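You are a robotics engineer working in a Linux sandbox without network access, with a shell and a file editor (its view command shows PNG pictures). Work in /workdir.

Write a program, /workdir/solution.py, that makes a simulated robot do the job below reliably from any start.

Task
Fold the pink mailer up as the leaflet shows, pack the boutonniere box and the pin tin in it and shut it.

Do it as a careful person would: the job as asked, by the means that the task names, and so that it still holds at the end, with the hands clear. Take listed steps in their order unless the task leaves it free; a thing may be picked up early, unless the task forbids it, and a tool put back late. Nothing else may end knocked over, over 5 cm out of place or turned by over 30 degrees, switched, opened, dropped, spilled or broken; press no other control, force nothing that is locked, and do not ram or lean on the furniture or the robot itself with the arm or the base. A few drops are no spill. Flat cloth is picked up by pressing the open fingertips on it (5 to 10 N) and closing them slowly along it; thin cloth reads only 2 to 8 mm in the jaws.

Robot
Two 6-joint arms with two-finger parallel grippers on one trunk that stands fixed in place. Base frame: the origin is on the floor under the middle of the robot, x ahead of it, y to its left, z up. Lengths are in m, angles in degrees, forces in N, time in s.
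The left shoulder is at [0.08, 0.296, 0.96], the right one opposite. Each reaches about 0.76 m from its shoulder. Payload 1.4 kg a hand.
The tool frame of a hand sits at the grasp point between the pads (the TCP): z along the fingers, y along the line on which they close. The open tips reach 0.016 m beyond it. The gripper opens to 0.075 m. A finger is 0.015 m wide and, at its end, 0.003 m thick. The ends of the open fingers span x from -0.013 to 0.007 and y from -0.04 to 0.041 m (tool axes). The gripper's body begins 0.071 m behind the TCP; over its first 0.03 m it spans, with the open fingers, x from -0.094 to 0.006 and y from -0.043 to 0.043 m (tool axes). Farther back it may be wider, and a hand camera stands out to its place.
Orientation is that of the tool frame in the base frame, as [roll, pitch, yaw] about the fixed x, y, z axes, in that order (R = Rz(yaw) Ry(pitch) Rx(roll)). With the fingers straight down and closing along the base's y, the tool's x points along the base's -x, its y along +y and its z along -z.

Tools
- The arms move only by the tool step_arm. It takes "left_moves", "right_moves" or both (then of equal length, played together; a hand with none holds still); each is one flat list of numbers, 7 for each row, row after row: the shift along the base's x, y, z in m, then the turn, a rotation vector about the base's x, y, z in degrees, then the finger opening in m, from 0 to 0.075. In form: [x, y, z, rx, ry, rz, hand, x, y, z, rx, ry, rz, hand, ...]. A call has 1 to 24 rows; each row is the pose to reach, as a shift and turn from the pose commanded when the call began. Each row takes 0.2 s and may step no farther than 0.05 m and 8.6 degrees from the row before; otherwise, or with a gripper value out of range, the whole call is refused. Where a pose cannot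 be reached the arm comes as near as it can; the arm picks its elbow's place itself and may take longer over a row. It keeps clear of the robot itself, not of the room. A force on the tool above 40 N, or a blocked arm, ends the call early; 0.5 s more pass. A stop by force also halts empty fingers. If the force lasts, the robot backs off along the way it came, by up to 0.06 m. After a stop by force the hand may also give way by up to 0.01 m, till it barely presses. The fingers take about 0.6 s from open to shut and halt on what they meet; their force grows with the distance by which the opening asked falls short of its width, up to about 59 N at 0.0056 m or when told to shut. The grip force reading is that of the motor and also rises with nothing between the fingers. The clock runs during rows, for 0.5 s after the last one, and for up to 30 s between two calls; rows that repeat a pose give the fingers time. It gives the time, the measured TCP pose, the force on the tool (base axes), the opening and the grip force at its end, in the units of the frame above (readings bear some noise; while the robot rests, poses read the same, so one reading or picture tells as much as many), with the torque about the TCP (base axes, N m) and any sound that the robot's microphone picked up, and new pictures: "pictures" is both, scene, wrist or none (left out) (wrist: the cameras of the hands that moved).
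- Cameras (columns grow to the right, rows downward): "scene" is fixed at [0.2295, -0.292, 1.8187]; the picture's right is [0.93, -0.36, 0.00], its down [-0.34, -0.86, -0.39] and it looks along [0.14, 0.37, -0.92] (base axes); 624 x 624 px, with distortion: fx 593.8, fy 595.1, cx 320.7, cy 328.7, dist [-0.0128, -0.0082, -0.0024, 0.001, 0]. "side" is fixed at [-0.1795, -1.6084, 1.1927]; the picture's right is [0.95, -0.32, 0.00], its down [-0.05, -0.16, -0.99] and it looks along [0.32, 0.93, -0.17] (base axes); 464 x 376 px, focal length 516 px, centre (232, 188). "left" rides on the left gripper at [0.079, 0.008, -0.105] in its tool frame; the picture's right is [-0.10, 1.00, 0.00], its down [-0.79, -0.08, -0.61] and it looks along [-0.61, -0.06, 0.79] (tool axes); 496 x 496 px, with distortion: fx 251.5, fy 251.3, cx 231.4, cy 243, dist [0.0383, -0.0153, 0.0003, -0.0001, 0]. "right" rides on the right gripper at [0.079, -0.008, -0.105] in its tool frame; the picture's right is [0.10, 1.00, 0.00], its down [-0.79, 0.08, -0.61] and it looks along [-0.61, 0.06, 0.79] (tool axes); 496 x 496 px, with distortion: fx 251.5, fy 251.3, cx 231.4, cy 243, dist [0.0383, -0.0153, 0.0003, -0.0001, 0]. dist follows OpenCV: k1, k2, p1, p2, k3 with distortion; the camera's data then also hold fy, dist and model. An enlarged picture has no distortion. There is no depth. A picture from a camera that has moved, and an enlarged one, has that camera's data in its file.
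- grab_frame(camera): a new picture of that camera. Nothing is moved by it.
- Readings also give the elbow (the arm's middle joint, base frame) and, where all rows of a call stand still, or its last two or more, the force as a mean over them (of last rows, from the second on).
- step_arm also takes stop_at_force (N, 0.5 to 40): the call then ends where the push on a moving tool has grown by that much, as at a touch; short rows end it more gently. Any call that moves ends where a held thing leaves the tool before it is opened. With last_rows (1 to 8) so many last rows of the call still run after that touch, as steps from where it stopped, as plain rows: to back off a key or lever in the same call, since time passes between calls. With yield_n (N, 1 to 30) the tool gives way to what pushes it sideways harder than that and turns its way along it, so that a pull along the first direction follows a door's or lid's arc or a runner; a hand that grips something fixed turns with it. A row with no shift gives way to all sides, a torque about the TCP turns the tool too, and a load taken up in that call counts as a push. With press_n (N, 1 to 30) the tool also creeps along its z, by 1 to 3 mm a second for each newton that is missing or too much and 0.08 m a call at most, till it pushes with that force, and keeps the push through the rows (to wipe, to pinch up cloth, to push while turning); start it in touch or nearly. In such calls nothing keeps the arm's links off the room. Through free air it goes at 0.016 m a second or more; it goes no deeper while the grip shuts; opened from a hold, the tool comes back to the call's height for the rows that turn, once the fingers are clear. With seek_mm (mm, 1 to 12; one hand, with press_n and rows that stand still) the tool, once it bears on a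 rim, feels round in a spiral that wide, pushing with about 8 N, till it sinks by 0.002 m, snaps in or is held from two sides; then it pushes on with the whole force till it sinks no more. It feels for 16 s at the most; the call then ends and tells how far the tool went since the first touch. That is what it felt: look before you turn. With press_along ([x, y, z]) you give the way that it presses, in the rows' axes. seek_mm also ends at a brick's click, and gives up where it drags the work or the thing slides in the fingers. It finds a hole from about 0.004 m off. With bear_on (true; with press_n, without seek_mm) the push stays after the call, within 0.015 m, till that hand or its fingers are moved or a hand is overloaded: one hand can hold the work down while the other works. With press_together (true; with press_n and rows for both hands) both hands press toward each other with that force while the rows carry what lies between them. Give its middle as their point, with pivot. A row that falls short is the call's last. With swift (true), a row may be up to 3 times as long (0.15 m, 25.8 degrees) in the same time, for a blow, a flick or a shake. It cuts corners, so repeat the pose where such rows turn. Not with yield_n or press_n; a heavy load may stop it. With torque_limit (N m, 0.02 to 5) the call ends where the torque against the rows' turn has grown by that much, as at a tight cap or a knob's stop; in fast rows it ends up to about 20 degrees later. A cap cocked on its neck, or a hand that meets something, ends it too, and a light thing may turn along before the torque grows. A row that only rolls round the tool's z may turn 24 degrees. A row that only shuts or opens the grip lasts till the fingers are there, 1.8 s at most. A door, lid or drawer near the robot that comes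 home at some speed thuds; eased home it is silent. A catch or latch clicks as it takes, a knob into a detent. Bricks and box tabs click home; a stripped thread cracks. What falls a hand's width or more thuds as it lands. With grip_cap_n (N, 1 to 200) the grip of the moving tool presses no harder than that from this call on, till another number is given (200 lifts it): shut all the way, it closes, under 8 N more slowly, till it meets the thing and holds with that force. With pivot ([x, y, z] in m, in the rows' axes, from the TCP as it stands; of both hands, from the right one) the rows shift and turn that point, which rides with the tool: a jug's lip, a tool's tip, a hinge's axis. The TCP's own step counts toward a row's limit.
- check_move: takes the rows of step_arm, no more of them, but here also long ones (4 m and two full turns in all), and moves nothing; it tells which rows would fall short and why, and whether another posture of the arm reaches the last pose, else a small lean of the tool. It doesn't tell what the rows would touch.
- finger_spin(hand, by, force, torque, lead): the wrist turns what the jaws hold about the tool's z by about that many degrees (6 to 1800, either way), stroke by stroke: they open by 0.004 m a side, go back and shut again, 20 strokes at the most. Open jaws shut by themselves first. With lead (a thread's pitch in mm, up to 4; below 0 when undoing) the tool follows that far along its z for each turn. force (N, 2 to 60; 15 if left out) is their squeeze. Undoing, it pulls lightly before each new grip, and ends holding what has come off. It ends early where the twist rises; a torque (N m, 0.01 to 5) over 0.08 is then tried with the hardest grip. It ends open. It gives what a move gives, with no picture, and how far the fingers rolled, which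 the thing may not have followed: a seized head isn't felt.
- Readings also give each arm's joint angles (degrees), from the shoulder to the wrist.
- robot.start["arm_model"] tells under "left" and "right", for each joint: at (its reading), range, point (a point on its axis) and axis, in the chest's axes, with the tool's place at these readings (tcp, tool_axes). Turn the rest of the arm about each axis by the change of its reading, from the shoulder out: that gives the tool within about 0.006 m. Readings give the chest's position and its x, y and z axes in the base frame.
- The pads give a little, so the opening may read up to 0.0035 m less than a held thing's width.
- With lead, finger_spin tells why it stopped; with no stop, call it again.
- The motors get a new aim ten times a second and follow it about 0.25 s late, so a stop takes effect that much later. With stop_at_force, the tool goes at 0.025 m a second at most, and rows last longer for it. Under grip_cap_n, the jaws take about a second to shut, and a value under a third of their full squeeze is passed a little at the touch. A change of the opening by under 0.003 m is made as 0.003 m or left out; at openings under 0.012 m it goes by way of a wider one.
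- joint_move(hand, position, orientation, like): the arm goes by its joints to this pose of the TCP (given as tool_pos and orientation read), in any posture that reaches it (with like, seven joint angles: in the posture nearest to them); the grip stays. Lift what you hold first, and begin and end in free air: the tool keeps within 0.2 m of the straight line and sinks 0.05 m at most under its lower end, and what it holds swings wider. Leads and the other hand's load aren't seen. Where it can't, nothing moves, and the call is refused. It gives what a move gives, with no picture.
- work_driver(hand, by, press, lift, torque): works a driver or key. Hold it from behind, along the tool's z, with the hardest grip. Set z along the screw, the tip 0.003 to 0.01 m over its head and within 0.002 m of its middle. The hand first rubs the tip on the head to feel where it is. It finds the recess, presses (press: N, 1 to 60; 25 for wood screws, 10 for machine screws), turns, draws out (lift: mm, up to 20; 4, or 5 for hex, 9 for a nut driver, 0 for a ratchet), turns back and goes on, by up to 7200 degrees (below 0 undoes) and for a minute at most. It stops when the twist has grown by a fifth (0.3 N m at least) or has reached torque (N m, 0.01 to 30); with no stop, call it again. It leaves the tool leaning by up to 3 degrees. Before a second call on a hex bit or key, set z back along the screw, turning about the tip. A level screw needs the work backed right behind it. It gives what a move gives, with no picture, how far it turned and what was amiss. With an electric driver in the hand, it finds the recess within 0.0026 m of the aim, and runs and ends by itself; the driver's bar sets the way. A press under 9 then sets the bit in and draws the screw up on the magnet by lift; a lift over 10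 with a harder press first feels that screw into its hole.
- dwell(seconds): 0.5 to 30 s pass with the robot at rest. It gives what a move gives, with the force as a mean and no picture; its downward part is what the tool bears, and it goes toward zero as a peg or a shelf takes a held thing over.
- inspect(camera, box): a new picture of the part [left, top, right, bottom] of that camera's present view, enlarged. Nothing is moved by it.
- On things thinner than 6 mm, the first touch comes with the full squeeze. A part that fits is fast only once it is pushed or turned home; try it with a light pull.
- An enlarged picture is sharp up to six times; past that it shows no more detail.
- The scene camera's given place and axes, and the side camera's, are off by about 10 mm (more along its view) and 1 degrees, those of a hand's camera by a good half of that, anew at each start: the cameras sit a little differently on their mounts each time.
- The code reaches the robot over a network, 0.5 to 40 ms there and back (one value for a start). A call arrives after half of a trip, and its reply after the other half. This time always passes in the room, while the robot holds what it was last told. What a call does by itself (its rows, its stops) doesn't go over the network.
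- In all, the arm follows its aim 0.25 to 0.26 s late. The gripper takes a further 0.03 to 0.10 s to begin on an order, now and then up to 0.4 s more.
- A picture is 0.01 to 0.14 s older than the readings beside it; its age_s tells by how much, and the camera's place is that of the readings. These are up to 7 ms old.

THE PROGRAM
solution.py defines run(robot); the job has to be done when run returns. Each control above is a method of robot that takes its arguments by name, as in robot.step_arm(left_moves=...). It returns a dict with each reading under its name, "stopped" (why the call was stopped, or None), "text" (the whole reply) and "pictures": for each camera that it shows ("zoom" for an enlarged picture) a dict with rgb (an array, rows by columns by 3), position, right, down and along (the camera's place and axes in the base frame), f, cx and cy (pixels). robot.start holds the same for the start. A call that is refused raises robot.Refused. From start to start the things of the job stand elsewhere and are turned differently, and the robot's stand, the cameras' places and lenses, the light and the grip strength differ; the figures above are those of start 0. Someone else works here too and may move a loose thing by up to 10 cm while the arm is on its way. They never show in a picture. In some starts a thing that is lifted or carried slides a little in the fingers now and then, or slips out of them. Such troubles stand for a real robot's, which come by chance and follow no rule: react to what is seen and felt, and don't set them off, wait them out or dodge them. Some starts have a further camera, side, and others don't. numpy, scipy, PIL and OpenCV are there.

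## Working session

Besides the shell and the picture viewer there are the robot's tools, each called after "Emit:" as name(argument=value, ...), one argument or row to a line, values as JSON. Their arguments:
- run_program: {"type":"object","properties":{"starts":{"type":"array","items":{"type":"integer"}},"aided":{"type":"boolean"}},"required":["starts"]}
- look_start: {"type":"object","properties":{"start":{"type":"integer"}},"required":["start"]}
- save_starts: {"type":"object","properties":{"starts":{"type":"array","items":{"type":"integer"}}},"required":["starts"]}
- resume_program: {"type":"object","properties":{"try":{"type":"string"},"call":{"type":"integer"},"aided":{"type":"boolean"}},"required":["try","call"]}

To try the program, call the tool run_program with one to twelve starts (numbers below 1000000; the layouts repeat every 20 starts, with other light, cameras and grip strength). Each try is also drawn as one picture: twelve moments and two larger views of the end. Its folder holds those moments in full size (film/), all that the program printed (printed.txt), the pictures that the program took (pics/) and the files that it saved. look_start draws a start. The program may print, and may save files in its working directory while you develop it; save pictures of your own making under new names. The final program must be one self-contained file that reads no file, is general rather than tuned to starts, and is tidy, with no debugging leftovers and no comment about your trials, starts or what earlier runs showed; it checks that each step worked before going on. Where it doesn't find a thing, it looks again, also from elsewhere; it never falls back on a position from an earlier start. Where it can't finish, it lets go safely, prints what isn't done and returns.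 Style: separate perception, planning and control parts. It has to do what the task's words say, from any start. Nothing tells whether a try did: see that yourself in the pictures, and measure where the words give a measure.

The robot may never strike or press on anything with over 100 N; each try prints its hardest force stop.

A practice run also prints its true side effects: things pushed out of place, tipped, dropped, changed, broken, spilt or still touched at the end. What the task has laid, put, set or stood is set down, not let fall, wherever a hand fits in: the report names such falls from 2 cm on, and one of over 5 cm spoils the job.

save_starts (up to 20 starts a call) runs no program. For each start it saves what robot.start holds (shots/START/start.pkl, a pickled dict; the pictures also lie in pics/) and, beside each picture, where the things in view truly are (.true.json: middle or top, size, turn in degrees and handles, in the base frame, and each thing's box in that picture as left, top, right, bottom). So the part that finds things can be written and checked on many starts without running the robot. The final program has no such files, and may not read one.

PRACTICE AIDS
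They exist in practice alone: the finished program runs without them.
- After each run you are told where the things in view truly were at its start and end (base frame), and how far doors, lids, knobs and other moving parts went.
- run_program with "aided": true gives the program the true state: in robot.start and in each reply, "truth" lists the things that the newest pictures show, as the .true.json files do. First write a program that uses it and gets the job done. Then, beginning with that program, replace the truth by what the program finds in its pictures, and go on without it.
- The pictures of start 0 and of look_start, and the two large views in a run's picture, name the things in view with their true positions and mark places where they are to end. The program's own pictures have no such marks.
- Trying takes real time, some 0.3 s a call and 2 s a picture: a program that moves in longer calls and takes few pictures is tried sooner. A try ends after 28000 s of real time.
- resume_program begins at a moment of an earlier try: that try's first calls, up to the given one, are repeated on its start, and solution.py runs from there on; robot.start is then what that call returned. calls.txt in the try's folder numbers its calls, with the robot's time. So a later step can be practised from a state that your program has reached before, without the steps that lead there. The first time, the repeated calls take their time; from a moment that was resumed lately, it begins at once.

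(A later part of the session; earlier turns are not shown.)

Emit:
run_program(
  starts=[40,41,42,43,44,45,47,48,52,57,58,59],
)

```text
start 40: the program ran to its end; ended at 1540 s after 1077 calls; force stops 0; side effects: none; picture: runs/078_start40/film.png
truly, at the start (base frame, m): pink mailer middle [0.404, 0.147, 0.731], turned -116.0 degrees; boutonniere box middle [0.572, -0.164, 0.742], turned -158.0 degrees; pink mailer inside top [0.407, 0.146, 0.733], turned -116.0 degrees; pin tin middle [0.299, 0.377, 0.739], turned 121.0 degrees; short cream rose middle [0.386, 0.483, 0.808], turned -90.0 degrees; short cream rose middle [0.296, 0.483, 0.808], turned -90.0 degrees; pink mailer left front ear middle [0.373, 0.285, 0.731], turned to -0.0 degrees (shut 90.0, open 0.0); pink mailer front wall middle [0.324, 0.186, 0.731], turned to 0.0 degrees (shut 90.0, open 0.0); pink mailer left outer wall middle [0.456, 0.256, 0.731], turned to -0.0 degrees (shut 90.0, open 0.0); pink mailer left wall top middle [0.472, 0.289, 0.731], turned to 0.0 degrees (shut 90.0, open 0.0); pink mailer left inner wall middle [0.487, 0.32, 0.731], turned to 0.0 degrees (shut 90.0, open 0.0); short red rose middle [0.386, 0.559, 0.808], turned -90.0 degrees; short red rose middle [0.296, 0.559, 0.808], turned -90.0 degrees; pink mailer left back ear middle [0.53, 0.208, 0.731], turned to 0.0 degrees (shut 90.0, open 0.0); pink mailer right front ear middle [0.277, 0.087, 0.731], turned to -0.0 degrees (shut 90.0, open 0.0); pink mailer back wall middle [0.484, 0.109, 0.731], turned to -0.0 degrees (shut 90.0, open 0.0)
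truly, at the end (base frame, m): pink mailer middle [0.408, -0.022, 0.731], turned -91.0 degrees; boutonniere box middle [0.41, -0.052, 0.745], turned 179.0 degrees; pink mailer inside top [0.412, -0.022, 0.733], turned -91.0 degrees; pin tin middle [0.407, 0.007, 0.742], turned 42.0 degrees; pink mailer right wall top middle [0.406, -0.107, 0.797], turned to 80.8 degrees (shut 90.0, open 0.0); pink mailer left wall top middle [0.41, 0.064, 0.797], turned to 80.7 degrees (shut 90.0, open 0.0); pink mailer right outer wall middle [0.406, -0.11, 0.764], turned to 89.7 degrees (shut 90.0, open 0.0); pink mailer right front ear middle [0.374, -0.106, 0.763], turned to 90.0 degrees (shut 90.0, open 0.0); pink mailer right lid wing middle [0.407, -0.099, 0.771], turned to 89.4 degrees (shut 90.0, open 0.0); pink mailer left outer wall middle [0.41, 0.067, 0.764], turned to 89.6 degrees (shut 90.0, open 0.0); pink mailer right inner wall middle [0.406, -0.103, 0.766], turned to 98.5 degrees (shut 90.0, open 0.0); pink mailer left front ear middle [0.378, 0.064, 0.763], turned to 89.5 degrees (shut 90.0, open 0.0); pink mailer left lid wing middle [0.41, 0.055, 0.771], turned to 90.4 degrees (shut 90.0, open 0.0); pink mailer left inner wall middle [0.41, 0.06, 0.766], turned to 98.6 degrees (shut 90.0, open 0.0); pink mailer right back ear middle [0.437, -0.107, 0.762], turned to 90.1 degrees (shut 90.0, open 0.0); pink mailer left back ear middle [0.44, 0.063, 0.762], turned to 89.5 degrees (shut 90.0, open 0.0)
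truly, parts that move: pink mailer left front ear turns from 90 (shut) to 0 (open) degrees: -0 at the start, -21.6 to 153.5 on the way, 89.5 at the end; pink mailer front wall turns from 90 (shut) to 0 (open) degrees: 0 at the start, 0 to 144.2 on the way, 89.3 at the end; pink mailer left outer wall turns from 90 (shut) to 0 (open) degrees: -0 at the start, -0.2 to 91 on the way, 89.6 at the end; pink mailer left wall top turns from 90 (shut) to 0 (open) degrees: 0 at the start, -1.4 to 97.9 on the way, 80.7 at the end; pink mailer left inner wall turns from 90 (shut) to 0 (open) degrees: 0 at the start, 0 to 110.3 on the way, 98.6 at the end; pink mailer left back ear turns from 90 (shut) to 0 (open) degrees: 0 at the start, -49 to 154.2 on the way, 89.5 at the end; pink mailer right front ear turns from 90 (shut) to 0 (open) degrees: -0 at the start, -21.6 to 156 on the way, 90 at the end; pink mailer back wall turns from 90 (shut) to 0 (open) degrees: -0 at the start, -0.1 to 145.5 on the way, 91.1 at the end
The mailer is folded, packed and shut.

start 41: the program ran to its end; ended at 77 s after 58 calls; force stops 0; side effects: none; picture: runs/078_start41/film.png
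truly, at the start (base frame, m): pink mailer middle [0.412, 0.027, 0.731], turned -53.0 degrees; boutonniere box middle [0.647, -0.196, 0.742], turned -101.0 degrees; pink mailer inside top [0.416, 0.03, 0.733], turned -53.0 degrees; pin tin middle [0.508, 0.418, 0.739], turned -42.0 degrees; pink mailer left wall top middle [0.317, 0.152, 0.731], turned to 0.0 degrees (shut 90.0, open 0.0); pink mailer left inner wall middle [0.296, 0.18, 0.731], turned to 0.0 degrees (shut 90.0, open 0.0); pink mailer left outer wall middle [0.339, 0.124, 0.731], turned to -0.0 degrees (shut 90.0, open 0.0); pink mailer left back ear middle [0.415, 0.168, 0.731], turned to 0.0 degrees (shut 90.0, open 0.0); pink mailer left lid wing middle [0.491, 0.215, 0.731], turned to 0.0 degrees (shut 90.0, open 0.0); pink mailer left front ear middle [0.276, 0.062, 0.731], turned to -0.0 degrees (shut 90.0, open 0.0); pink mailer back wall middle [0.483, 0.082, 0.731], turned to -0.0 degrees (shut 90.0, open 0.0); pink mailer lid middle [0.552, 0.135, 0.731], turned to -0.0 degrees (shut 90.0, open 0.0); pink mailer front wall middle [0.342, -0.026, 0.731], turned to 0.0 degrees (shut 90.0, open 0.0); short cream rose middle [0.386, 0.483, 0.808], turned -90.0 degrees; short cream rose middle [0.296, 0.483, 0.808], turned -90.0 degrees; pink mailer tuck flap middle [0.619, 0.186, 0.731], turned to -0.0 degrees (shut 90.0, open 0.0)
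truly, at the end (base frame, m): pink mailer middle [0.412, 0.027, 0.731], turned -53.0 degrees; boutonniere box middle [0.647, -0.196, 0.742], turned -101.0 degrees; pink mailer inside top [0.416, 0.03, 0.733], turned -53.0 degrees; pin tin middle [0.508, 0.418, 0.739], turned -42.0 degrees; pink mailer left back ear middle [0.415, 0.168, 0.731], turned to 0.0 degrees (shut 90.0, open 0.0); pink mailer left inner wall middle [0.296, 0.18, 0.731], turned to 0.0 degrees (shut 90.0, open 0.0); pink mailer left wall top middle [0.317, 0.152, 0.731], turned to 0.0 degrees (shut 90.0, open 0.0); pink mailer left lid wing middle [0.491, 0.215, 0.731], turned to 0.0 degrees (shut 90.0, open 0.0); pink mailer left outer wall middle [0.339, 0.124, 0.731], turned to -0.0 degrees (shut 90.0, open 0.0); pink mailer right front ear middle [0.41, -0.113, 0.731], turned to -0.0 degrees (shut 90.0, open 0.0); pink mailer back wall middle [0.483, 0.082, 0.731], turned to -0.0 degrees (shut 90.0, open 0.0); short cream rose middle [0.386, 0.483, 0.808], turned -90.0 degrees; pink mailer right inner wall middle [0.529, -0.125, 0.731], turned to 0.0 degrees (shut 90.0, open 0.0); pink mailer lid middle [0.552, 0.135, 0.731], turned to -0.0 degrees (shut 90.0, open 0.0); pink mailer right wall top middle [0.508, -0.097, 0.731], turned to 0.0 degrees (shut 90.0, open 0.0); short cream rose middle [0.296, 0.483, 0.808], turned -90.0 degrees
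truly, parts that move: pink mailer left wall top turns from 90 (shut) to 0 (open) degrees: 0 at the start, 0 to 0 on the way, 0 at the end; pink mailer left inner wall turns from 90 (shut) to 0 (open) degrees: 0 at the start, 0 to 0 on the way, 0 at the end; pink mailer left outer wall turns from 90 (shut) to 0 (open) degrees: -0 at the start, -0 to -0 on the way, -0 at the end; pink mailer left back ear turns from 90 (shut) to 0 (open) degrees: 0 at the start, 0 to 0 on the way, 0 at the end; pink mailer left lid wing turns from 90 (shut) to 0 (open) degrees: 0 at the start, 0 to 0 on the way, 0 at the end; pink mailer left front ear turns from 90 (shut) to 0 (open) degrees: -0 at the start, -0 to -0 on the way, -0 at the end; pink mailer back wall turns from 90 (shut) to 0 (open) degrees: -0 at the start, -0 to -0 on the way, -0 at the end; pink mailer lid turns from 90 (shut) to 0 (open) degrees: -0 at the start, -0 to -0 on the way, -0 at the end
Stopped: the boutonniere box is out of reach. Not done: slide the mailer before the robot; lift the lid; loosen the walls from the table; fold up the back wall; fold up the front wall; fold in the first two ears; fold in the other ears and roll the first side wall; roll the second side wall; pack the boutonniere box; pack the pin tin; fold in the lid's wings; tuck in and shut the lid

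start 42: the program ran to its end; ended at 1665 s after 1163 calls; force stops 0; side effects: none; picture: runs/078_start42/film.png
truly, at the start (base frame, m): pink mailer middle [0.298, 0.032, 0.731], turned -97.0 degrees; boutonniere box middle [0.458, -0.184, 0.742], turned -48.0 degrees; pink mailer inside top [0.302, 0.031, 0.733], turned -97.0 degrees; pin tin middle [0.448, 0.316, 0.739], turned 1.0 degrees; short red rose middle [0.286, 0.559, 0.808], turned -90.0 degrees; short cream rose middle [0.286, 0.483, 0.808], turned -90.0 degrees; short red rose middle [0.196, 0.559, 0.808], turned -90.0 degrees; short cream rose middle [0.196, 0.483, 0.808], turned -90.0 degrees; rose rack middle [0.24, 0.522, 0.755], turned -90.0 degrees; pink mailer right outer wall middle [0.283, -0.088, 0.731], turned to -0.0 degrees (shut 90.0, open 0.0); pink mailer right front ear middle [0.198, -0.066, 0.731], turned to -0.0 degrees (shut 90.0, open 0.0); pink mailer right wall top middle [0.279, -0.124, 0.731], turned to 0.0 degrees (shut 90.0, open 0.0); pink mailer front wall middle [0.21, 0.043, 0.731], turned to 0.0 degrees (shut 90.0, open 0.0); pink mailer right inner wall middle [0.275, -0.159, 0.731], turned to 0.0 degrees (shut 90.0, open 0.0); pink mailer right back ear middle [0.372, -0.088, 0.731], turned to 0.0 degrees (shut 90.0, open 0.0); tube cap middle [0.24, 0.683, 0.736], turned -90.0 degrees
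truly, at the end (base frame, m): pink mailer middle [0.396, -0.011, 0.731], turned -89.0 degrees; boutonniere box middle [0.401, -0.041, 0.745], turned 2.0 degrees; pink mailer inside top [0.4, -0.011, 0.733], turned -89.0 degrees; pin tin middle [0.396, 0.017, 0.742], turned 3.0 degrees; pink mailer left wall top middle [0.395, 0.074, 0.797], turned to 81.0 degrees (shut 90.0, open 0.0); pink mailer right wall top middle [0.398, -0.097, 0.797], turned to 81.1 degrees (shut 90.0, open 0.0); pink mailer left outer wall middle [0.395, 0.077, 0.764], turned to 89.6 degrees (shut 90.0, open 0.0); pink mailer right outer wall middle [0.398, -0.1, 0.764], turned to 89.6 degrees (shut 90.0, open 0.0); pink mailer left inner wall middle [0.395, 0.07, 0.766], turned to 98.3 degrees (shut 90.0, open 0.0); pink mailer left lid wing middle [0.397, 0.065, 0.77], turned to 90.5 degrees (shut 90.0, open 0.0); pink mailer left front ear middle [0.363, 0.073, 0.763], turned to 89.5 degrees (shut 90.0, open 0.0); pink mailer right front ear middle [0.366, -0.097, 0.763], turned to 89.8 degrees (shut 90.0, open 0.0); pink mailer left back ear middle [0.426, 0.074, 0.762], turned to 89.5 degrees (shut 90.0, open 0.0); pink mailer right inner wall middle [0.398, -0.093, 0.766], turned to 98.2 degrees (shut 90.0, open 0.0); pink mailer right lid wing middle [0.399, -0.088, 0.77], turned to 91.5 degrees (shut 90.0, open 0.0); pink mailer right back ear middle [0.429, -0.096, 0.762], turned to 89.7 degrees (shut 90.0, open 0.0)
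truly, parts that move: pink mailer right outer wall turns from 90 (shut) to 0 (open) degrees: -0 at the start, -0.2 to 90.5 on the way, 89.6 at the end; pink mailer right front ear turns from 90 (shut) to 0 (open) degrees: -0 at the start, -25.3 to 155 on the way, 89.8 at the end; pink mailer right wall top turns from 90 (shut) to 0 (open) degrees: 0 at the start, -1.6 to 98.1 on the way, 81.1 at the end; pink mailer front wall turns from 90 (shut) to 0 (open) degrees: 0 at the start, 0 to 145.6 on the way, 89.5 at the end; pink mailer right inner wall turns from 90 (shut) to 0 (open) degrees: 0 at the start, 0 to 110.3 on the way, 98.2 at the end; pink mailer right back ear turns from 90 (shut) to 0 (open) degrees: 0 at the start, -46 to 154.3 on the way, 89.7 at the end; pink mailer left wall top turns from 90 (shut) to 0 (open) degrees: 0 at the start, -1.1 to 98.5 on the way, 81 at the end; pink mailer left inner wall turns from 90 (shut) to 0 (open) degrees: 0 at the start, 0 to 110 on the way, 98.3 at the end
The mailer is folded, packed and shut.

start 43: the program ran to its end; ended at 1505 s after 1049 calls; force stops 0; side effects: none; picture: runs/078_start43/film.png
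truly, at the start (base frame, m): pink mailer middle [0.357, -0.023, 0.731], turned -95.0 degrees; boutonniere box middle [0.467, -0.245, 0.742], turned 132.0 degrees; pink mailer inside top [0.361, -0.023, 0.733], turned -95.0 degrees; pin tin middle [0.489, 0.353, 0.739], turned 49.0 degrees; pink mailer right outer wall middle [0.346, -0.143, 0.731], turned to -0.0 degrees (shut 90.0, open 0.0); pink mailer right front ear middle [0.26, -0.124, 0.731], turned to -0.0 degrees (shut 90.0, open 0.0); pink mailer right wall top middle [0.343, -0.179, 0.731], turned to 0.0 degrees (shut 90.0, open 0.0); pink mailer front wall middle [0.269, -0.015, 0.731], turned to 0.0 degrees (shut 90.0, open 0.0); pink mailer right inner wall middle [0.34, -0.214, 0.731], turned to 0.0 degrees (shut 90.0, open 0.0); pink mailer right back ear middle [0.435, -0.14, 0.731], turned to 0.0 degrees (shut 90.0, open 0.0); pink mailer back wall middle [0.446, -0.031, 0.731], turned to -0.0 degrees (shut 90.0, open 0.0); pink mailer left front ear middle [0.279, 0.095, 0.731], turned to -0.0 degrees (shut 90.0, open 0.0); pink mailer left wall top middle [0.371, 0.134, 0.731], turned to 0.0 degrees (shut 90.0, open 0.0); pink mailer left outer wall middle [0.368, 0.098, 0.731], turned to -0.0 degrees (shut 90.0, open 0.0); pink mailer left inner wall middle [0.374, 0.169, 0.731], turned to 0.0 degrees (shut 90.0, open 0.0); short cream rose middle [0.336, 0.383, 0.808], turned -90.0 degrees
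truly, at the end (base frame, m): pink mailer middle [0.403, -0.016, 0.731], turned -90.0 degrees; boutonniere box middle [0.405, -0.046, 0.745], turned -179.0 degrees; pink mailer inside top [0.407, -0.016, 0.733], turned -90.0 degrees; pin tin middle [0.402, 0.012, 0.742], turned 10.0 degrees; short cream rose middle [0.336, 0.383, 0.808], turned -90.0 degrees; pink mailer right wall top middle [0.404, -0.101, 0.797], turned to 81.2 degrees (shut 90.0, open 0.0); pink mailer left wall top middle [0.402, 0.069, 0.797], turned to 80.5 degrees (shut 90.0, open 0.0); pink mailer right outer wall middle [0.404, -0.104, 0.764], turned to 89.6 degrees (shut 90.0, open 0.0); pink mailer right front ear middle [0.372, -0.101, 0.763], turned to 89.6 degrees (shut 90.0, open 0.0); pink mailer right inner wall middle [0.404, -0.097, 0.766], turned to 98.1 degrees (shut 90.0, open 0.0); pink mailer right lid wing middle [0.404, -0.092, 0.771], turned to 91.4 degrees (shut 90.0, open 0.0); pink mailer left outer wall middle [0.402, 0.073, 0.764], turned to 89.6 degrees (shut 90.0, open 0.0); pink mailer left front ear middle [0.371, 0.069, 0.763], turned to 89.5 degrees (shut 90.0, open 0.0); pink mailer left inner wall middle [0.402, 0.066, 0.766], turned to 98.7 degrees (shut 90.0, open 0.0); pink mailer left lid wing middle [0.403, 0.06, 0.771], turned to 91.6 degrees (shut 90.0, open 0.0); pink mailer right back ear middle [0.434, -0.101, 0.762], turned to 89.5 degrees (shut 90.0, open 0.0)
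truly, parts that move: pink mailer right outer wall turns from 90 (shut) to 0 (open) degrees: -0 at the start, -0.2 to 91.3 on the way, 89.6 at the end; pink mailer right front ear turns from 90 (shut) to 0 (open) degrees: -0 at the start, -17.9 to 152.6 on the way, 89.6 at the end; pink mailer right wall top turns from 90 (shut) to 0 (open) degrees: 0 at the start, -1.4 to 97.8 on the way, 81.2 at the end; pink mailer front wall turns from 90 (shut) to 0 (open) degrees: 0 at the start, 0 to 142.9 on the way, 89.3 at the end; pink mailer right inner wall turns from 90 (shut) to 0 (open) degrees: 0 at the start, 0 to 110.4 on the way, 98.1 at the end; pink mailer right back ear turns from 90 (shut) to 0 (open) degrees: 0 at the start, -53 to 154.2 on the way, 89.5 at the end; pink mailer back wall turns from 90 (shut) to 0 (open) degrees: -0 at the start, -0.1 to 145.4 on the way, 91.1 at the end; pink mailer left front ear turns from 90 (shut) to 0 (open) degrees: -0 at the start, -17.9 to 154.7 on the way, 89.5 at the end
The mailer is folded, packed and shut.

start 44: the program ran to its end; ended at 1574 s after 1125 calls; force stops 0; side effects: none; picture: runs/078_start44/film.png
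truly, at the start (base frame, m): pink mailer middle [0.299, 0.078, 0.731], turned -95.0 degrees; boutonniere box middle [0.391, -0.16, 0.742], turned -120.0 degrees; pink mailer inside top [0.303, 0.078, 0.733], turned -95.0 degrees; pin tin middle [0.576, 0.253, 0.739], turned -93.0 degrees; short cream rose middle [0.246, 0.483, 0.808], turned -90.0 degrees; short red rose middle [0.246, 0.559, 0.808], turned -90.0 degrees; short cream rose middle [0.336, 0.483, 0.808], turned -90.0 degrees; short red rose middle [0.336, 0.559, 0.808], turned -90.0 degrees; rose rack middle [0.29, 0.522, 0.755], turned -90.0 degrees; tube cap middle [0.29, 0.682, 0.736], turned -90.0 degrees; pink mailer left inner wall middle [0.314, 0.27, 0.731], turned to 0.0 degrees (shut 90.0, open 0.0); tube cap middle [0.29, 0.742, 0.736], turned -90.0 degrees; pink mailer left wall top middle [0.311, 0.234, 0.731], turned to 0.0 degrees (shut 90.0, open 0.0); pink mailer left front ear middle [0.22, 0.195, 0.731], turned to -0.0 degrees (shut 90.0, open 0.0); pink mailer right inner wall middle [0.283, -0.113, 0.731], turned to 0.0 degrees (shut 90.0, open 0.0); pink mailer left outer wall middle [0.308, 0.199, 0.731], turned to -0.0 degrees (shut 90.0, open 0.0)
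truly, at the end (base frame, m): pink mailer middle [0.399, -0.022, 0.732], turned -90.0 degrees; boutonniere box middle [0.403, -0.053, 0.745], turned -179.0 degrees; pink mailer inside top [0.403, -0.022, 0.733], turned -90.0 degrees; pin tin middle [0.401, 0.006, 0.742], turned -112.0 degrees; pink mailer right wall top middle [0.398, -0.107, 0.796], turned to 95.0 degrees (shut 90.0, open 0.0); pink mailer left wall top middle [0.399, 0.064, 0.797], turned to 80.6 degrees (shut 90.0, open 0.0); pink mailer right outer wall middle [0.398, -0.11, 0.764], turned to 89.6 degrees (shut 90.0, open 0.0); pink mailer right front ear middle [0.367, -0.107, 0.763], turned to 89.5 degrees (shut 90.0, open 0.0); pink mailer right lid wing middle [0.4, -0.098, 0.77], turned to 90.8 degrees (shut 90.0, open 0.0); pink mailer right inner wall middle [0.398, -0.103, 0.764], turned to 85.3 degrees (shut 90.0, open 0.0); pink mailer left outer wall middle [0.399, 0.067, 0.764], turned to 89.6 degrees (shut 90.0, open 0.0); pink mailer left front ear middle [0.367, 0.064, 0.763], turned to 89.5 degrees (shut 90.0, open 0.0); pink mailer right back ear middle [0.429, -0.107, 0.762], turned to 89.5 degrees (shut 90.0, open 0.0); pink mailer left inner wall middle [0.399, 0.06, 0.766], turned to 98.7 degrees (shut 90.0, open 0.0); pink mailer left lid wing middle [0.4, 0.055, 0.77], turned to 92.1 degrees (shut 90.0, open 0.0); pink mailer left back ear middle [0.43, 0.063, 0.762], turned to 89.5 degrees (shut 90.0, open 0.0)
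truly, parts that move: pink mailer left inner wall turns from 90 (shut) to 0 (open) degrees: 0 at the start, 0 to 110.3 on the way, 98.7 at the end; pink mailer left wall top turns from 90 (shut) to 0 (open) degrees: 0 at the start, -1.6 to 98.5 on the way, 80.6 at the end; pink mailer left front ear turns from 90 (shut) to 0 (open) degrees: -0 at the start, -12.8 to 152.4 on the way, 89.5 at the end; pink mailer right inner wall turns from 90 (shut) to 0 (open) degrees: 0 at the start, 0 to 109.7 on the way, 85.3 at the end; pink mailer left outer wall turns from 90 (shut) to 0 (open) degrees: -0 at the start, -0.1 to 90.5 on the way, 89.6 at the end; pink mailer left back ear turns from 90 (shut) to 0 (open) degrees: 0 at the start, -59.7 to 159.5 on the way, 89.5 at the end; pink mailer left lid wing turns from 90 (shut) to 0 (open) degrees: 0 at the start, -33.3 to 154.8 on the way, 92.1 at the end; pink mailer back wall turns from 90 (shut) to 0 (open) degrees: -0 at the start, -0.1 to 145.5 on the way, 91.1 at the end
The mailer is folded, packed and shut.

start 45: the program ran to its end; ended at 39 s after 26 calls; force stops 0; side effects: none; picture: runs/078_start45/film.png
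truly, at the start (base frame, m): pink mailer middle [0.301, 0.092, 0.731], turned -95.0 degrees; boutonniere box middle [0.494, -0.122, 0.742], turned -41.0 degrees; pink mailer inside top [0.305, 0.092, 0.733], turned -95.0 degrees; pin tin middle [0.287, 0.394, 0.739], turned 136.0 degrees; pink mailer left wall top middle [0.314, 0.248, 0.731], turned to 0.0 degrees (shut 90.0, open 0.0); pink mailer left outer wall middle [0.311, 0.212, 0.731], turned to -0.0 degrees (shut 90.0, open 0.0); pink mailer left inner wall middle [0.316, 0.283, 0.731], turned to 0.0 degrees (shut 90.0, open 0.0); pink mailer left back ear middle [0.397, 0.195, 0.731], turned to 0.0 degrees (shut 90.0, open 0.0); pink mailer left front ear middle [0.223, 0.209, 0.731], turned to -0.0 degrees (shut 90.0, open 0.0); short cream rose middle [0.286, 0.483, 0.808], turned -90.0 degrees; pink mailer back wall middle [0.39, 0.085, 0.731], turned to -0.0 degrees (shut 90.0, open 0.0); pink mailer left lid wing middle [0.485, 0.178, 0.731], turned to 0.0 degrees (shut 90.0, open 0.0); pink mailer front wall middle [0.213, 0.099, 0.731], turned to 0.0 degrees (shut 90.0, open 0.0); short cream rose middle [0.196, 0.483, 0.808], turned -90.0 degrees; pink mailer lid middle [0.477, 0.078, 0.731], turned to -0.0 degrees (shut 90.0, open 0.0); short red rose middle [0.286, 0.559, 0.808], turned -90.0 degrees
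truly, at the end (base frame, m): pink mailer middle [0.301, 0.092, 0.731], turned -95.0 degrees; boutonniere box middle [0.494, -0.122, 0.742], turned -41.0 degrees; pink mailer inside top [0.305, 0.092, 0.733], turned -95.0 degrees; pin tin middle [0.287, 0.394, 0.739], turned 136.0 degrees; pink mailer left back ear middle [0.397, 0.195, 0.731], turned to 0.0 degrees (shut 90.0, open 0.0); pink mailer left outer wall middle [0.311, 0.212, 0.731], turned to -0.0 degrees (shut 90.0, open 0.0); pink mailer left wall top middle [0.314, 0.248, 0.731], turned to 0.0 degrees (shut 90.0, open 0.0); pink mailer left inner wall middle [0.316, 0.283, 0.731], turned to 0.0 degrees (shut 90.0, open 0.0); pink mailer left lid wing middle [0.485, 0.178, 0.731], turned to 0.0 degrees (shut 90.0, open 0.0); pink mailer back wall middle [0.39, 0.085, 0.731], turned to -0.0 degrees (shut 90.0, open 0.0); pink mailer left front ear middle [0.223, 0.209, 0.731], turned to -0.0 degrees (shut 90.0, open 0.0); pink mailer right inner wall middle [0.286, -0.1, 0.731], turned to 0.0 degrees (shut 90.0, open 0.0); pink mailer lid middle [0.477, 0.078, 0.731], turned to -0.0 degrees (shut 90.0, open 0.0); pink mailer right wall top middle [0.289, -0.065, 0.731], turned to 0.0 degrees (shut 90.0, open 0.0); pink mailer front wall middle [0.213, 0.099, 0.731], turned to 0.0 degrees (shut 90.0, open 0.0); short cream rose middle [0.286, 0.483, 0.808], turned -90.0 degrees
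truly, parts that move: pink mailer left wall top turns from 90 (shut) to 0 (open) degrees: 0 at the start, 0 to 0 on the way, 0 at the end; pink mailer left outer wall turns from 90 (shut) to 0 (open) degrees: -0 at the start, -0 to -0 on the way, -0 at the end; pink mailer left inner wall turns from 90 (shut) to 0 (open) degrees: 0 at the start, 0 to 0 on the way, 0 at the end; pink mailer left back ear turns from 90 (shut) to 0 (open) degrees: 0 at the start, 0 to 0 on the way, 0 at the end; pink mailer left front ear turns from 90 (shut) to 0 (open) degrees: -0 at the start, -0 to -0 on the way, -0 at the end; pink mailer back wall turns from 90 (shut) to 0 (open) degrees: -0 at the start, -0 to -0 on the way, -0 at the end; pink mailer left lid wing turns from 90 (shut) to 0 (open) degrees: 0 at the start, 0 to 0 on the way, 0 at the end; pink mailer front wall turns from 90 (shut) to 0 (open) degrees: 0 at the start, 0 to 0 on the way, 0 at the end
Stopped: the pin tin is not to be seen. Not done: find the mailer; slide the mailer before the robot; lift the lid; loosen the walls from the table; fold up the back wall; fold up the front wall; fold in the first two ears; fold in the other ears and roll the first side wall; roll the second side wall; pack the boutonniere box; pack the pin tin; fold in the lid's wings; tuck in and shut the lid

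start 47: the program ran to its end; ended at 1546 s after 1102 calls; force stops 1, the hardest at 40 N; side effects: none; picture: runs/078_start47/film.png
truly, at the start (base frame, m): pink mailer middle [0.299, 0.095, 0.731], turned -115.0 degrees; boutonniere box middle [0.369, -0.146, 0.742], turned -133.0 degrees; pink mailer inside top [0.302, 0.094, 0.733], turned -115.0 degrees; pin tin middle [0.532, 0.373, 0.739], turned -102.0 degrees; short red rose middle [0.246, 0.609, 0.808], turned -90.0 degrees; short cream rose middle [0.246, 0.533, 0.808], turned -90.0 degrees; short red rose middle [0.336, 0.609, 0.808], turned -90.0 degrees; short cream rose middle [0.336, 0.533, 0.808], turned -90.0 degrees; rose rack middle [0.29, 0.572, 0.755], turned -90.0 degrees; tube cap middle [0.29, 0.732, 0.736], turned -90.0 degrees; tube cap middle [0.29, 0.792, 0.736], turned -90.0 degrees; hat box middle [0.47, 0.822, 0.779], turned -90.0 degrees; pink mailer left inner wall middle [0.381, 0.269, 0.731], turned to 0.0 degrees (shut 90.0, open 0.0); pink mailer right inner wall middle [0.217, -0.078, 0.731], turned to 0.0 degrees (shut 90.0, open 0.0); pink mailer left front ear middle [0.266, 0.232, 0.731], turned to -0.0 degrees (shut 90.0, open 0.0); pink mailer right lid wing middle [0.415, -0.071, 0.731], turned to 0.0 degrees (shut 90.0, open 0.0)
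truly, at the end (base frame, m): pink mailer middle [0.393, 0.028, 0.731], turned -89.0 degrees; boutonniere box middle [0.397, -0.002, 0.745], turned -178.0 degrees; pink mailer inside top [0.397, 0.029, 0.733], turned -89.0 degrees; pin tin middle [0.397, 0.058, 0.742], turned -101.0 degrees; pink mailer right wall top middle [0.394, -0.057, 0.797], turned to 81.2 degrees (shut 90.0, open 0.0); pink mailer left wall top middle [0.392, 0.114, 0.797], turned to 80.6 degrees (shut 90.0, open 0.0); pink mailer right outer wall middle [0.394, -0.06, 0.764], turned to 89.6 degrees (shut 90.0, open 0.0); pink mailer left outer wall middle [0.392, 0.117, 0.764], turned to 89.6 degrees (shut 90.0, open 0.0); pink mailer right lid wing middle [0.395, -0.048, 0.771], turned to 91.6 degrees (shut 90.0, open 0.0); pink mailer right inner wall middle [0.394, -0.053, 0.766], turned to 98.1 degrees (shut 90.0, open 0.0); pink mailer left front ear middle [0.36, 0.113, 0.763], turned to 89.5 degrees (shut 90.0, open 0.0); pink mailer left lid wing middle [0.393, 0.105, 0.771], turned to 90.9 degrees (shut 90.0, open 0.0); pink mailer left inner wall middle [0.392, 0.11, 0.766], turned to 98.7 degrees (shut 90.0, open 0.0); pink mailer left back ear middle [0.423, 0.114, 0.762], turned to 89.5 degrees (shut 90.0, open 0.0); pink mailer right back ear middle [0.425, -0.056, 0.762], turned to 89.7 degrees (shut 90.0, open 0.0); pink mailer lid middle [0.393, 0.028, 0.795], turned to 90.1 degrees (shut 90.0, open 0.0)
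truly, parts that move: pink mailer left inner wall turns from 90 (shut) to 0 (open) degrees: 0 at the start, 0 to 110.2 on the way, 98.7 at the end; pink mailer right inner wall turns from 90 (shut) to 0 (open) degrees: 0 at the start, 0 to 110.2 on the way, 98.1 at the end; pink mailer left front ear turns from 90 (shut) to 0 (open) degrees: -0 at the start, -21.4 to 151.6 on the way, 89.5 at the end; pink mailer right lid wing turns from 90 (shut) to 0 (open) degrees: 0 at the start, -1.9 to 154.8 on the way, 91.6 at the end; pink mailer left outer wall turns from 90 (shut) to 0 (open) degrees: -0 at the start, -0.2 to 90.5 on the way, 89.6 at the end; pink mailer left wall top turns from 90 (shut) to 0 (open) degrees: 0 at the start, -0.9 to 98.9 on the way, 80.6 at the end; pink mailer left back ear turns from 90 (shut) to 0 (open) degrees: 0 at the start, -52.3 to 160.1 on the way, 89.5 at the end; pink mailer back wall turns from 90 (shut) to 0 (open) degrees: -0 at the start, -0.2 to 145.7 on the way, 91.1 at the end
The mailer is folded, packed and shut.

start 48: the program ran to its end; ended at 1524 s after 1083 calls; force stops 0; side effects: none; picture: runs/078_start48/film.png
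truly, at the start (base frame, m): pink mailer middle [0.296, -0.077, 0.731], turned -93.0 degrees; boutonniere box middle [0.446, -0.294, 0.742], turned 90.0 degrees; pink mailer inside top [0.3, -0.077, 0.733], turned -93.0 degrees; pin tin middle [0.502, 0.304, 0.739], turned -19.0 degrees; pink mailer left wall top middle [0.303, 0.08, 0.731], turned to 0.0 degrees (shut 90.0, open 0.0); pink mailer right back ear middle [0.378, -0.191, 0.731], turned to 0.0 degrees (shut 90.0, open 0.0); pink mailer left inner wall middle [0.305, 0.115, 0.731], turned to 0.0 degrees (shut 90.0, open 0.0); pink mailer left outer wall middle [0.302, 0.044, 0.731], turned to -0.0 degrees (shut 90.0, open 0.0); pink mailer left back ear middle [0.389, 0.029, 0.731], turned to 0.0 degrees (shut 90.0, open 0.0); pink mailer right lid wing middle [0.467, -0.186, 0.731], turned to 0.0 degrees (shut 90.0, open 0.0); pink mailer right outer wall middle [0.29, -0.198, 0.731], turned to -0.0 degrees (shut 90.0, open 0.0); pink mailer right wall top middle [0.288, -0.233, 0.731], turned to 0.0 degrees (shut 90.0, open 0.0); pink mailer back wall middle [0.385, -0.081, 0.731], turned to -0.0 degrees (shut 90.0, open 0.0); pink mailer right inner wall middle [0.286, -0.269, 0.731], turned to 0.0 degrees (shut 90.0, open 0.0); pink mailer left front ear middle [0.213, 0.037, 0.731], turned to -0.0 degrees (shut 90.0, open 0.0); pink mailer lid middle [0.472, -0.085, 0.731], turned to -0.0 degrees (shut 90.0, open 0.0)
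truly, at the end (base frame, m): pink mailer middle [0.404, -0.014, 0.731], turned -90.0 degrees; boutonniere box middle [0.405, -0.045, 0.745], turned 0.0 degrees; pink mailer inside top [0.408, -0.014, 0.733], turned -90.0 degrees; pin tin middle [0.406, 0.013, 0.742], turned 2.0 degrees; pink mailer left wall top middle [0.404, 0.071, 0.797], turned to 80.5 degrees (shut 90.0, open 0.0); pink mailer right wall top middle [0.404, -0.099, 0.797], turned to 81.0 degrees (shut 90.0, open 0.0); short cream rose middle [0.286, 0.383, 0.808], turned -90.0 degrees; pink mailer left outer wall middle [0.404, 0.075, 0.764], turned to 89.6 degrees (shut 90.0, open 0.0); pink mailer right outer wall middle [0.404, -0.102, 0.764], turned to 89.6 degrees (shut 90.0, open 0.0); pink mailer left front ear middle [0.372, 0.071, 0.763], turned to 89.5 degrees (shut 90.0, open 0.0); pink mailer right front ear middle [0.373, -0.099, 0.763], turned to 89.5 degrees (shut 90.0, open 0.0); pink mailer left inner wall middle [0.404, 0.068, 0.766], turned to 98.7 degrees (shut 90.0, open 0.0); pink mailer left lid wing middle [0.405, 0.063, 0.77], turned to 91.6 degrees (shut 90.0, open 0.0); pink mailer right inner wall middle [0.404, -0.095, 0.766], turned to 98.3 degrees (shut 90.0, open 0.0); pink mailer right lid wing middle [0.405, -0.091, 0.77], turned to 90.2 degrees (shut 90.0, open 0.0); pink mailer left back ear middle [0.435, 0.071, 0.762], turned to 89.5 degrees (shut 90.0, open 0.0)
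truly, parts that move: pink mailer left wall top turns from 90 (shut) to 0 (open) degrees: 0 at the start, -1.2 to 99.2 on the way, 80.5 at the end; pink mailer right back ear turns from 90 (shut) to 0 (open) degrees: 0 at the start, -61.1 to 155.5 on the way, 89.5 at the end; pink mailer left inner wall turns from 90 (shut) to 0 (open) degrees: 0 at the start, 0 to 110.4 on the way, 98.7 at the end; pink mailer left outer wall turns from 90 (shut) to 0 (open) degrees: -0 at the start, -0.1 to 90.5 on the way, 89.6 at the end; pink mailer left back ear turns from 90 (shut) to 0 (open) degrees: 0 at the start, -61.1 to 158.5 on the way, 89.5 at the end; pink mailer right lid wing turns from 90 (shut) to 0 (open) degrees: 0 at the start, -2.5 to 153.6 on the way, 90.2 at the end; pink mailer right outer wall turns from 90 (shut) to 0 (open) degrees: -0 at the start, -0.2 to 90.7 on the way, 89.6 at the end; pink mailer right wall top turns from 90 (shut) to 0 (open) degrees: 0 at the start, -1.3 to 98.8 on the way, 81 at the end
The mailer is folded, packed and shut.

start 52: the program ran to its end; ended at 1505 s after 1083 calls; force stops 0; side effects: none; picture: runs/078_start52/film.png
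truly, at the start (base frame, m): pink mailer middle [0.422, 0.149, 0.731], turned -115.0 degrees; boutonniere box middle [0.515, -0.144, 0.742], turned 11.0 degrees; pink mailer inside top [0.426, 0.147, 0.733], turned -115.0 degrees; pin tin middle [0.456, 0.414, 0.739], turned 99.0 degrees; short red rose middle [0.346, 0.559, 0.808], turned -90.0 degrees; short cream rose middle [0.346, 0.483, 0.808], turned -90.0 degrees; short red rose middle [0.436, 0.559, 0.808], turned -90.0 degrees; short cream rose middle [0.436, 0.483, 0.808], turned -90.0 degrees; rose rack middle [0.39, 0.522, 0.755], turned -90.0 degrees; tube cap middle [0.39, 0.682, 0.736], turned -90.0 degrees; tube cap middle [0.39, 0.742, 0.736], turned -90.0 degrees; pink mailer left front ear middle [0.389, 0.286, 0.731], turned to -0.0 degrees (shut 90.0, open 0.0); hat box middle [0.57, 0.772, 0.779], turned -90.0 degrees; pink mailer left inner wall middle [0.503, 0.323, 0.731], turned to 0.0 degrees (shut 90.0, open 0.0); pink mailer left wall top middle [0.488, 0.291, 0.731], turned to 0.0 degrees (shut 90.0, open 0.0)
truly, at the end (base frame, m): pink mailer middle [0.406, -0.011, 0.731], turned -89.0 degrees; boutonniere box middle [0.409, -0.042, 0.745], turned 3.0 degrees; pink mailer inside top [0.41, -0.011, 0.733], turned -89.0 degrees; pin tin middle [0.407, 0.016, 0.742], turned -1.0 degrees; pink mailer right wall top middle [0.408, -0.097, 0.797], turned to 80.9 degrees (shut 90.0, open 0.0); pink mailer left wall top middle [0.405, 0.074, 0.797], turned to 80.5 degrees (shut 90.0, open 0.0); pink mailer right outer wall middle [0.408, -0.1, 0.764], turned to 89.7 degrees (shut 90.0, open 0.0); pink mailer right front ear middle [0.376, -0.097, 0.763], turned to 89.8 degrees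 (shut 90.0, open 0.0); pink mailer right lid wing middle [0.408, -0.088, 0.772], turned to 90.3 degrees (shut 90.0, open 0.0); pink mailer right inner wall middle [0.408, -0.093, 0.766], turned to 98.4 degrees (shut 90.0, open 0.0); pink mailer left outer wall middle [0.405, 0.077, 0.764], turned to 89.6 degrees (shut 90.0, open 0.0); pink mailer left front ear middle [0.373, 0.073, 0.763], turned to 89.5 degrees (shut 90.0, open 0.0); pink mailer right back ear middle [0.438, -0.096, 0.762], turned to 90.0 degrees (shut 90.0, open 0.0); pink mailer left inner wall middle [0.405, 0.07, 0.766], turned to 98.8 degrees (shut 90.0, open 0.0); pink mailer left lid wing middle [0.406, 0.065, 0.772], turned to 92.2 degrees (shut 90.0, open 0.0); pink mailer left back ear middle [0.436, 0.074, 0.762], turned to 89.5 degrees (shut 90.0, open 0.0)
truly, parts that move: pink mailer left front ear turns from 90 (shut) to 0 (open) degrees: -0 at the start, -18.3 to 152.3 on the way, 89.5 at the end; pink mailer left inner wall turns from 90 (shut) to 0 (open) degrees: 0 at the start, 0 to 110.2 on the way, 98.8 at the end; pink mailer left wall top turns from 90 (shut) to 0 (open) degrees: 0 at the start, -1.5 to 98.8 on the way, 80.5 at the end; pink mailer front wall turns from 90 (shut) to 0 (open) degrees: 0 at the start, 0 to 143 on the way, 89.3 at the end; pink mailer left outer wall turns from 90 (shut) to 0 (open) degrees: -0 at the start, -0.2 to 90.5 on the way, 89.6 at the end; pink mailer right front ear turns from 90 (shut) to 0 (open) degrees: -0 at the start, -18.3 to 151.8 on the way, 89.8 at the end; pink mailer right outer wall turns from 90 (shut) to 0 (open) degrees: -0 at the start, -0.2 to 91.6 on the way, 89.7 at the end; pink mailer back wall turns from 90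 (shut) to 0 (open) degrees: -0 at the start, -0.1 to 145.3 on the way, 91.1 at the end
The mailer is folded, packed and shut.

start 57: the program ran to its end; ended at 1568 s after 1098 calls; force stops 1, the hardest at 40 N; side effects: none; picture: runs/078_start57/film.png
truly, at the start (base frame, m): pink mailer middle [0.244, 0.007, 0.731], turned -79.0 degrees; boutonniere box middle [0.454, -0.172, 0.742], turned -43.0 degrees; pink mailer inside top [0.247, 0.008, 0.733], turned -79.0 degrees; pin tin middle [0.478, 0.308, 0.739], turned 52.0 degrees; pink mailer left lid wing middle [0.398, 0.14, 0.731], turned to 0.0 degrees (shut 90.0, open 0.0); pink mailer left back ear middle [0.309, 0.132, 0.731], turned to 0.0 degrees (shut 90.0, open 0.0); short cream rose middle [0.286, 0.433, 0.808], turned -90.0 degrees; pink mailer left wall top middle [0.214, 0.162, 0.731], turned to 0.0 degrees (shut 90.0, open 0.0); pink mailer left inner wall middle [0.207, 0.196, 0.731], turned to 0.0 degrees (shut 90.0, open 0.0); pink mailer lid middle [0.417, 0.041, 0.731], turned to -0.0 degrees (shut 90.0, open 0.0); pink mailer left outer wall middle [0.221, 0.126, 0.731], turned to -0.0 degrees (shut 90.0, open 0.0); pink mailer back wall middle [0.331, 0.024, 0.731], turned to -0.0 degrees (shut 90.0, open 0.0); pink mailer tuck flap middle [0.499, 0.056, 0.731], turned to -0.0 degrees (shut 90.0, open 0.0); short cream rose middle [0.196, 0.433, 0.808], turned -90.0 degrees; short red rose middle [0.286, 0.509, 0.808], turned -90.0 degrees; pink mailer left front ear middle [0.137, 0.099, 0.731], turned to -0.0 degrees (shut 90.0, open 0.0)
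truly, at the end (base frame, m): pink mailer middle [0.405, -0.018, 0.731], turned -91.0 degrees; boutonniere box middle [0.409, -0.049, 0.745], turned 1.0 degrees; pink mailer inside top [0.409, -0.018, 0.733], turned -91.0 degrees; pin tin middle [0.407, 0.011, 0.742], turned 28.0 degrees; pink mailer right wall top middle [0.403, -0.103, 0.797], turned to 80.9 degrees (shut 90.0, open 0.0); pink mailer left wall top middle [0.407, 0.067, 0.797], turned to 81.0 degrees (shut 90.0, open 0.0); pink mailer right outer wall middle [0.403, -0.106, 0.764], turned to 89.7 degrees (shut 90.0, open 0.0); pink mailer right front ear middle [0.371, -0.102, 0.763], turned to 89.8 degrees (shut 90.0, open 0.0); pink mailer left outer wall middle [0.407, 0.071, 0.764], turned to 89.6 degrees (shut 90.0, open 0.0); pink mailer right lid wing middle [0.404, -0.095, 0.771], turned to 90.8 degrees (shut 90.0, open 0.0); pink mailer right inner wall middle [0.403, -0.099, 0.766], turned to 98.4 degrees (shut 90.0, open 0.0); pink mailer left front ear middle [0.375, 0.068, 0.763], turned to 89.5 degrees (shut 90.0, open 0.0); pink mailer left lid wing middle [0.407, 0.059, 0.771], turned to 89.7 degrees (shut 90.0, open 0.0); pink mailer left inner wall middle [0.407, 0.064, 0.766], turned to 98.3 degrees (shut 90.0, open 0.0); pink mailer right back ear middle [0.434, -0.103, 0.762], turned to 89.9 degrees (shut 90.0, open 0.0); pink mailer left back ear middle [0.438, 0.067, 0.762], turned to 89.5 degrees (shut 90.0, open 0.0)
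truly, parts that move: pink mailer left lid wing turns from 90 (shut) to 0 (open) degrees: 0 at the start, -33.8 to 156.7 on the way, 89.7 at the end; pink mailer left back ear turns from 90 (shut) to 0 (open) degrees: 0 at the start, -40.4 to 158 on the way, 89.5 at the end; pink mailer left wall top turns from 90 (shut) to 0 (open) degrees: 0 at the start, -1.2 to 98.2 on the way, 81 at the end; pink mailer left inner wall turns from 90 (shut) to 0 (open) degrees: 0 at the start, -0.1 to 109.7 on the way, 98.3 at the end; pink mailer lid turns from 90 (shut) to 0 (open) degrees: -0 at the start, -9.7 to 90.6 on the way, 90.5 at the end; pink mailer left outer wall turns from 90 (shut) to 0 (open) degrees: -0 at the start, -0.1 to 90.5 on the way, 89.6 at the end; pink mailer back wall turns from 90 (shut) to 0 (open) degrees: -0 at the start, -0.1 to 151.2 on the way, 91 at the end; pink mailer tuck flap turns from 90 (shut) to 0 (open) degrees: -0 at the start, -4.8 to 127.1 on the way, 89.2 at the end
The mailer is folded, packed and shut.

start 58: the program ran to its end; ended at 1573 s after 1121 calls; force stops 0; side effects: none; picture: runs/078_start58/film.png
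truly, at the start (base frame, m): pink mailer middle [0.278, 0.032, 0.731], turned -99.0 degrees; boutonniere box middle [0.492, -0.182, 0.742], turned -115.0 degrees; pink mailer inside top [0.282, 0.031, 0.733], turned -99.0 degrees; pin tin middle [0.246, 0.363, 0.739], turned 129.0 degrees; pink mailer left inner wall middle [0.31, 0.221, 0.731], turned to 0.0 degrees (shut 90.0, open 0.0); pink mailer left wall top middle [0.304, 0.187, 0.731], turned to 0.0 degrees (shut 90.0, open 0.0); pink mailer left back ear middle [0.383, 0.126, 0.731], turned to 0.0 degrees (shut 90.0, open 0.0); pink mailer left outer wall middle [0.298, 0.151, 0.731], turned to -0.0 degrees (shut 90.0, open 0.0); pink mailer left lid wing middle [0.469, 0.103, 0.731], turned to 0.0 degrees (shut 90.0, open 0.0); pink mailer left front ear middle [0.21, 0.155, 0.731], turned to -0.0 degrees (shut 90.0, open 0.0); pink mailer back wall middle [0.366, 0.017, 0.731], turned to -0.0 degrees (shut 90.0, open 0.0); short cream rose middle [0.286, 0.483, 0.808], turned -90.0 degrees; pink mailer lid middle [0.453, 0.003, 0.731], turned to -0.0 degrees (shut 90.0, open 0.0); pink mailer front wall middle [0.191, 0.046, 0.731], turned to 0.0 degrees (shut 90.0, open 0.0); short cream rose middle [0.196, 0.483, 0.808], turned -90.0 degrees; pink mailer tuck flap middle [0.535, -0.011, 0.731], turned to -0.0 degrees (shut 90.0, open 0.0)
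truly, at the end (base frame, m): pink mailer middle [0.406, -0.004, 0.731], turned -87.0 degrees; boutonniere box middle [0.41, -0.035, 0.745], turned -176.0 degrees; pink mailer inside top [0.41, -0.004, 0.733], turned -87.0 degrees; pin tin middle [0.405, 0.023, 0.742], turned 91.0 degrees; pink mailer right wall top middle [0.41, -0.09, 0.797], turned to 80.8 degrees (shut 90.0, open 0.0); pink mailer left wall top middle [0.402, 0.081, 0.797], turned to 80.6 degrees (shut 90.0, open 0.0); pink mailer right outer wall middle [0.41, -0.093, 0.764], turned to 89.7 degrees (shut 90.0, open 0.0); pink mailer right front ear middle [0.378, -0.091, 0.763], turned to 89.8 degrees (shut 90.0, open 0.0); pink mailer left outer wall middle [0.402, 0.084, 0.764], turned to 89.6 degrees (shut 90.0, open 0.0); pink mailer right lid wing middle [0.41, -0.081, 0.771], turned to 89.9 degrees (shut 90.0, open 0.0); pink mailer right inner wall middle [0.409, -0.086, 0.766], turned to 98.5 degrees (shut 90.0, open 0.0); pink mailer left lid wing middle [0.403, 0.073, 0.771], turned to 89.3 degrees (shut 90.0, open 0.0); pink mailer left front ear middle [0.37, 0.079, 0.763], turned to 89.5 degrees (shut 90.0, open 0.0); pink mailer left inner wall middle [0.402, 0.077, 0.766], turned to 98.7 degrees (shut 90.0, open 0.0); pink mailer right back ear middle [0.44, -0.088, 0.762], turned to 89.9 degrees (shut 90.0, open 0.0); pink mailer left back ear middle [0.433, 0.082, 0.762], turned to 89.5 degrees (shut 90.0, open 0.0)
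truly, parts that move: pink mailer left inner wall turns from 90 (shut) to 0 (open) degrees: 0 at the start, 0 to 110.4 on the way, 98.7 at the end; pink mailer left wall top turns from 90 (shut) to 0 (open) degrees: 0 at the start, -1.8 to 98.1 on the way, 80.6 at the end; pink mailer left back ear turns from 90 (shut) to 0 (open) degrees: 0 at the start, -56.2 to 158.1 on the way, 89.5 at the end; pink mailer left outer wall turns from 90 (shut) to 0 (open) degrees: -0 at the start, -0.2 to 90.5 on the way, 89.6 at the end; pink mailer left lid wing turns from 90 (shut) to 0 (open) degrees: 0 at the start, -33.3 to 156.2 on the way, 89.3 at the end; pink mailer left front ear turns from 90 (shut) to 0 (open) degrees: -0 at the start, -20 to 151.8 on the way, 89.5 at the end; pink mailer back wall turns from 90 (shut) to 0 (open) degrees: -0 at the start, -0.1 to 145.4 on the way, 91.1 at the end; pink mailer lid turns from 90 (shut) to 0 (open) degrees: -0 at the start, -9.2 to 90.2 on the way, 90.1 at the end
The mailer is folded, packed and shut.

start 59: the program ran to its end; ended at 1465 s after 1023 calls; force stops 0; side effects: none; picture: runs/078_start59/film.png
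truly, at the start (base frame, m): pink mailer middle [0.387, 0.118, 0.731], turned -123.0 degrees; boutonniere box middle [0.55, -0.2, 0.742], turned -56.0 degrees; pink mailer inside top [0.39, 0.116, 0.733], turned -123.0 degrees; pin tin middle [0.375, 0.327, 0.739], turned 10.0 degrees; short red rose middle [0.296, 0.559, 0.808], turned -90.0 degrees; short cream rose middle [0.296, 0.483, 0.808], turned -90.0 degrees; short red rose middle [0.386, 0.559, 0.808], turned -90.0 degrees; short cream rose middle [0.386, 0.483, 0.808], turned -90.0 degrees; rose rack middle [0.34, 0.522, 0.755], turned -90.0 degrees; pink mailer right inner wall middle [0.282, -0.042, 0.731], turned to 0.0 degrees (shut 90.0, open 0.0); pink mailer right wall top middle [0.301, -0.013, 0.731], turned to 0.0 degrees (shut 90.0, open 0.0); pink mailer right outer wall middle [0.321, 0.017, 0.731], turned to -0.0 degrees (shut 90.0, open 0.0); pink mailer right back ear middle [0.4, -0.022, 0.731], turned to 0.0 degrees (shut 90.0, open 0.0); tube cap middle [0.34, 0.682, 0.736], turned -90.0 degrees; pink mailer right lid wing middle [0.479, -0.063, 0.731], turned to 0.0 degrees (shut 90.0, open 0.0); pink mailer right front ear middle [0.253, 0.075, 0.731], turned to -0.0 degrees (shut 90.0, open 0.0)
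truly, at the end (base frame, m): pink mailer middle [0.395, -0.009, 0.731], turned -88.0 degrees; boutonniere box middle [0.4, -0.042, 0.745], turned 3.0 degrees; pink mailer inside top [0.399, -0.009, 0.733], turned -88.0 degrees; pin tin middle [0.395, 0.017, 0.742], turned 12.0 degrees; pink mailer left wall top middle [0.392, 0.076, 0.797], turned to 80.6 degrees (shut 90.0, open 0.0); pink mailer right wall top middle [0.398, -0.095, 0.797], turned to 80.8 degrees (shut 90.0, open 0.0); pink mailer left outer wall middle [0.392, 0.079, 0.764], turned to 89.6 degrees (shut 90.0, open 0.0); pink mailer right outer wall middle [0.398, -0.098, 0.764], turned to 89.7 degrees (shut 90.0, open 0.0); pink mailer right front ear middle [0.366, -0.095, 0.763], turned to 89.8 degrees (shut 90.0, open 0.0); pink mailer left inner wall middle [0.392, 0.072, 0.766], turned to 98.7 degrees (shut 90.0, open 0.0); pink mailer left front ear middle [0.361, 0.075, 0.763], turned to 89.5 degrees (shut 90.0, open 0.0); pink mailer left lid wing middle [0.394, 0.067, 0.77], turned to 92.2 degrees (shut 90.0, open 0.0); pink mailer right inner wall middle [0.398, -0.091, 0.766], turned to 98.5 degrees (shut 90.0, open 0.0); pink mailer right lid wing middle [0.399, -0.086, 0.77], turned to 91.5 degrees (shut 90.0, open 0.0); pink mailer left back ear middle [0.423, 0.077, 0.762], turned to 89.5 degrees (shut 90.0, open 0.0); pink mailer right back ear middle [0.429, -0.093, 0.762], turned to 90.0 degrees (shut 90.0, open 0.0)
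truly, parts that move: pink mailer right inner wall turns from 90 (shut) to 0 (open) degrees: 0 at the start, -0.1 to 110.1 on the way, 98.5 at the end; pink mailer right wall top turns from 90 (shut) to 0 (open) degrees: 0 at the start, -1.4 to 99.2 on the way, 80.8 at the end; pink mailer right outer wall turns from 90 (shut) to 0 (open) degrees: -0 at the start, -0.2 to 90.5 on the way, 89.7 at the end; pink mailer right back ear turns from 90 (shut) to 0 (open) degrees: 0 at the start, -51.5 to 157.2 on the way, 90 at the end; pink mailer right lid wing turns from 90 (shut) to 0 (open) degrees: 0 at the start, -32.9 to 153.5 on the way, 91.5 at the end; pink mailer right front ear turns from 90 (shut) to 0 (open) degrees: -0 at the start, -23.1 to 153.2 on the way, 89.8 at the end; pink mailer front wall turns from 90 (shut) to 0 (open) degrees: 0 at the start, 0 to 144.8 on the way, 89.4 at the end; pink mailer left front ear turns from 90 (shut) to 0 (open) degrees: -0 at the start, -35.4 to 152.9 on the way, 89.5 at the end
The mailer is folded, packed and shut.
```

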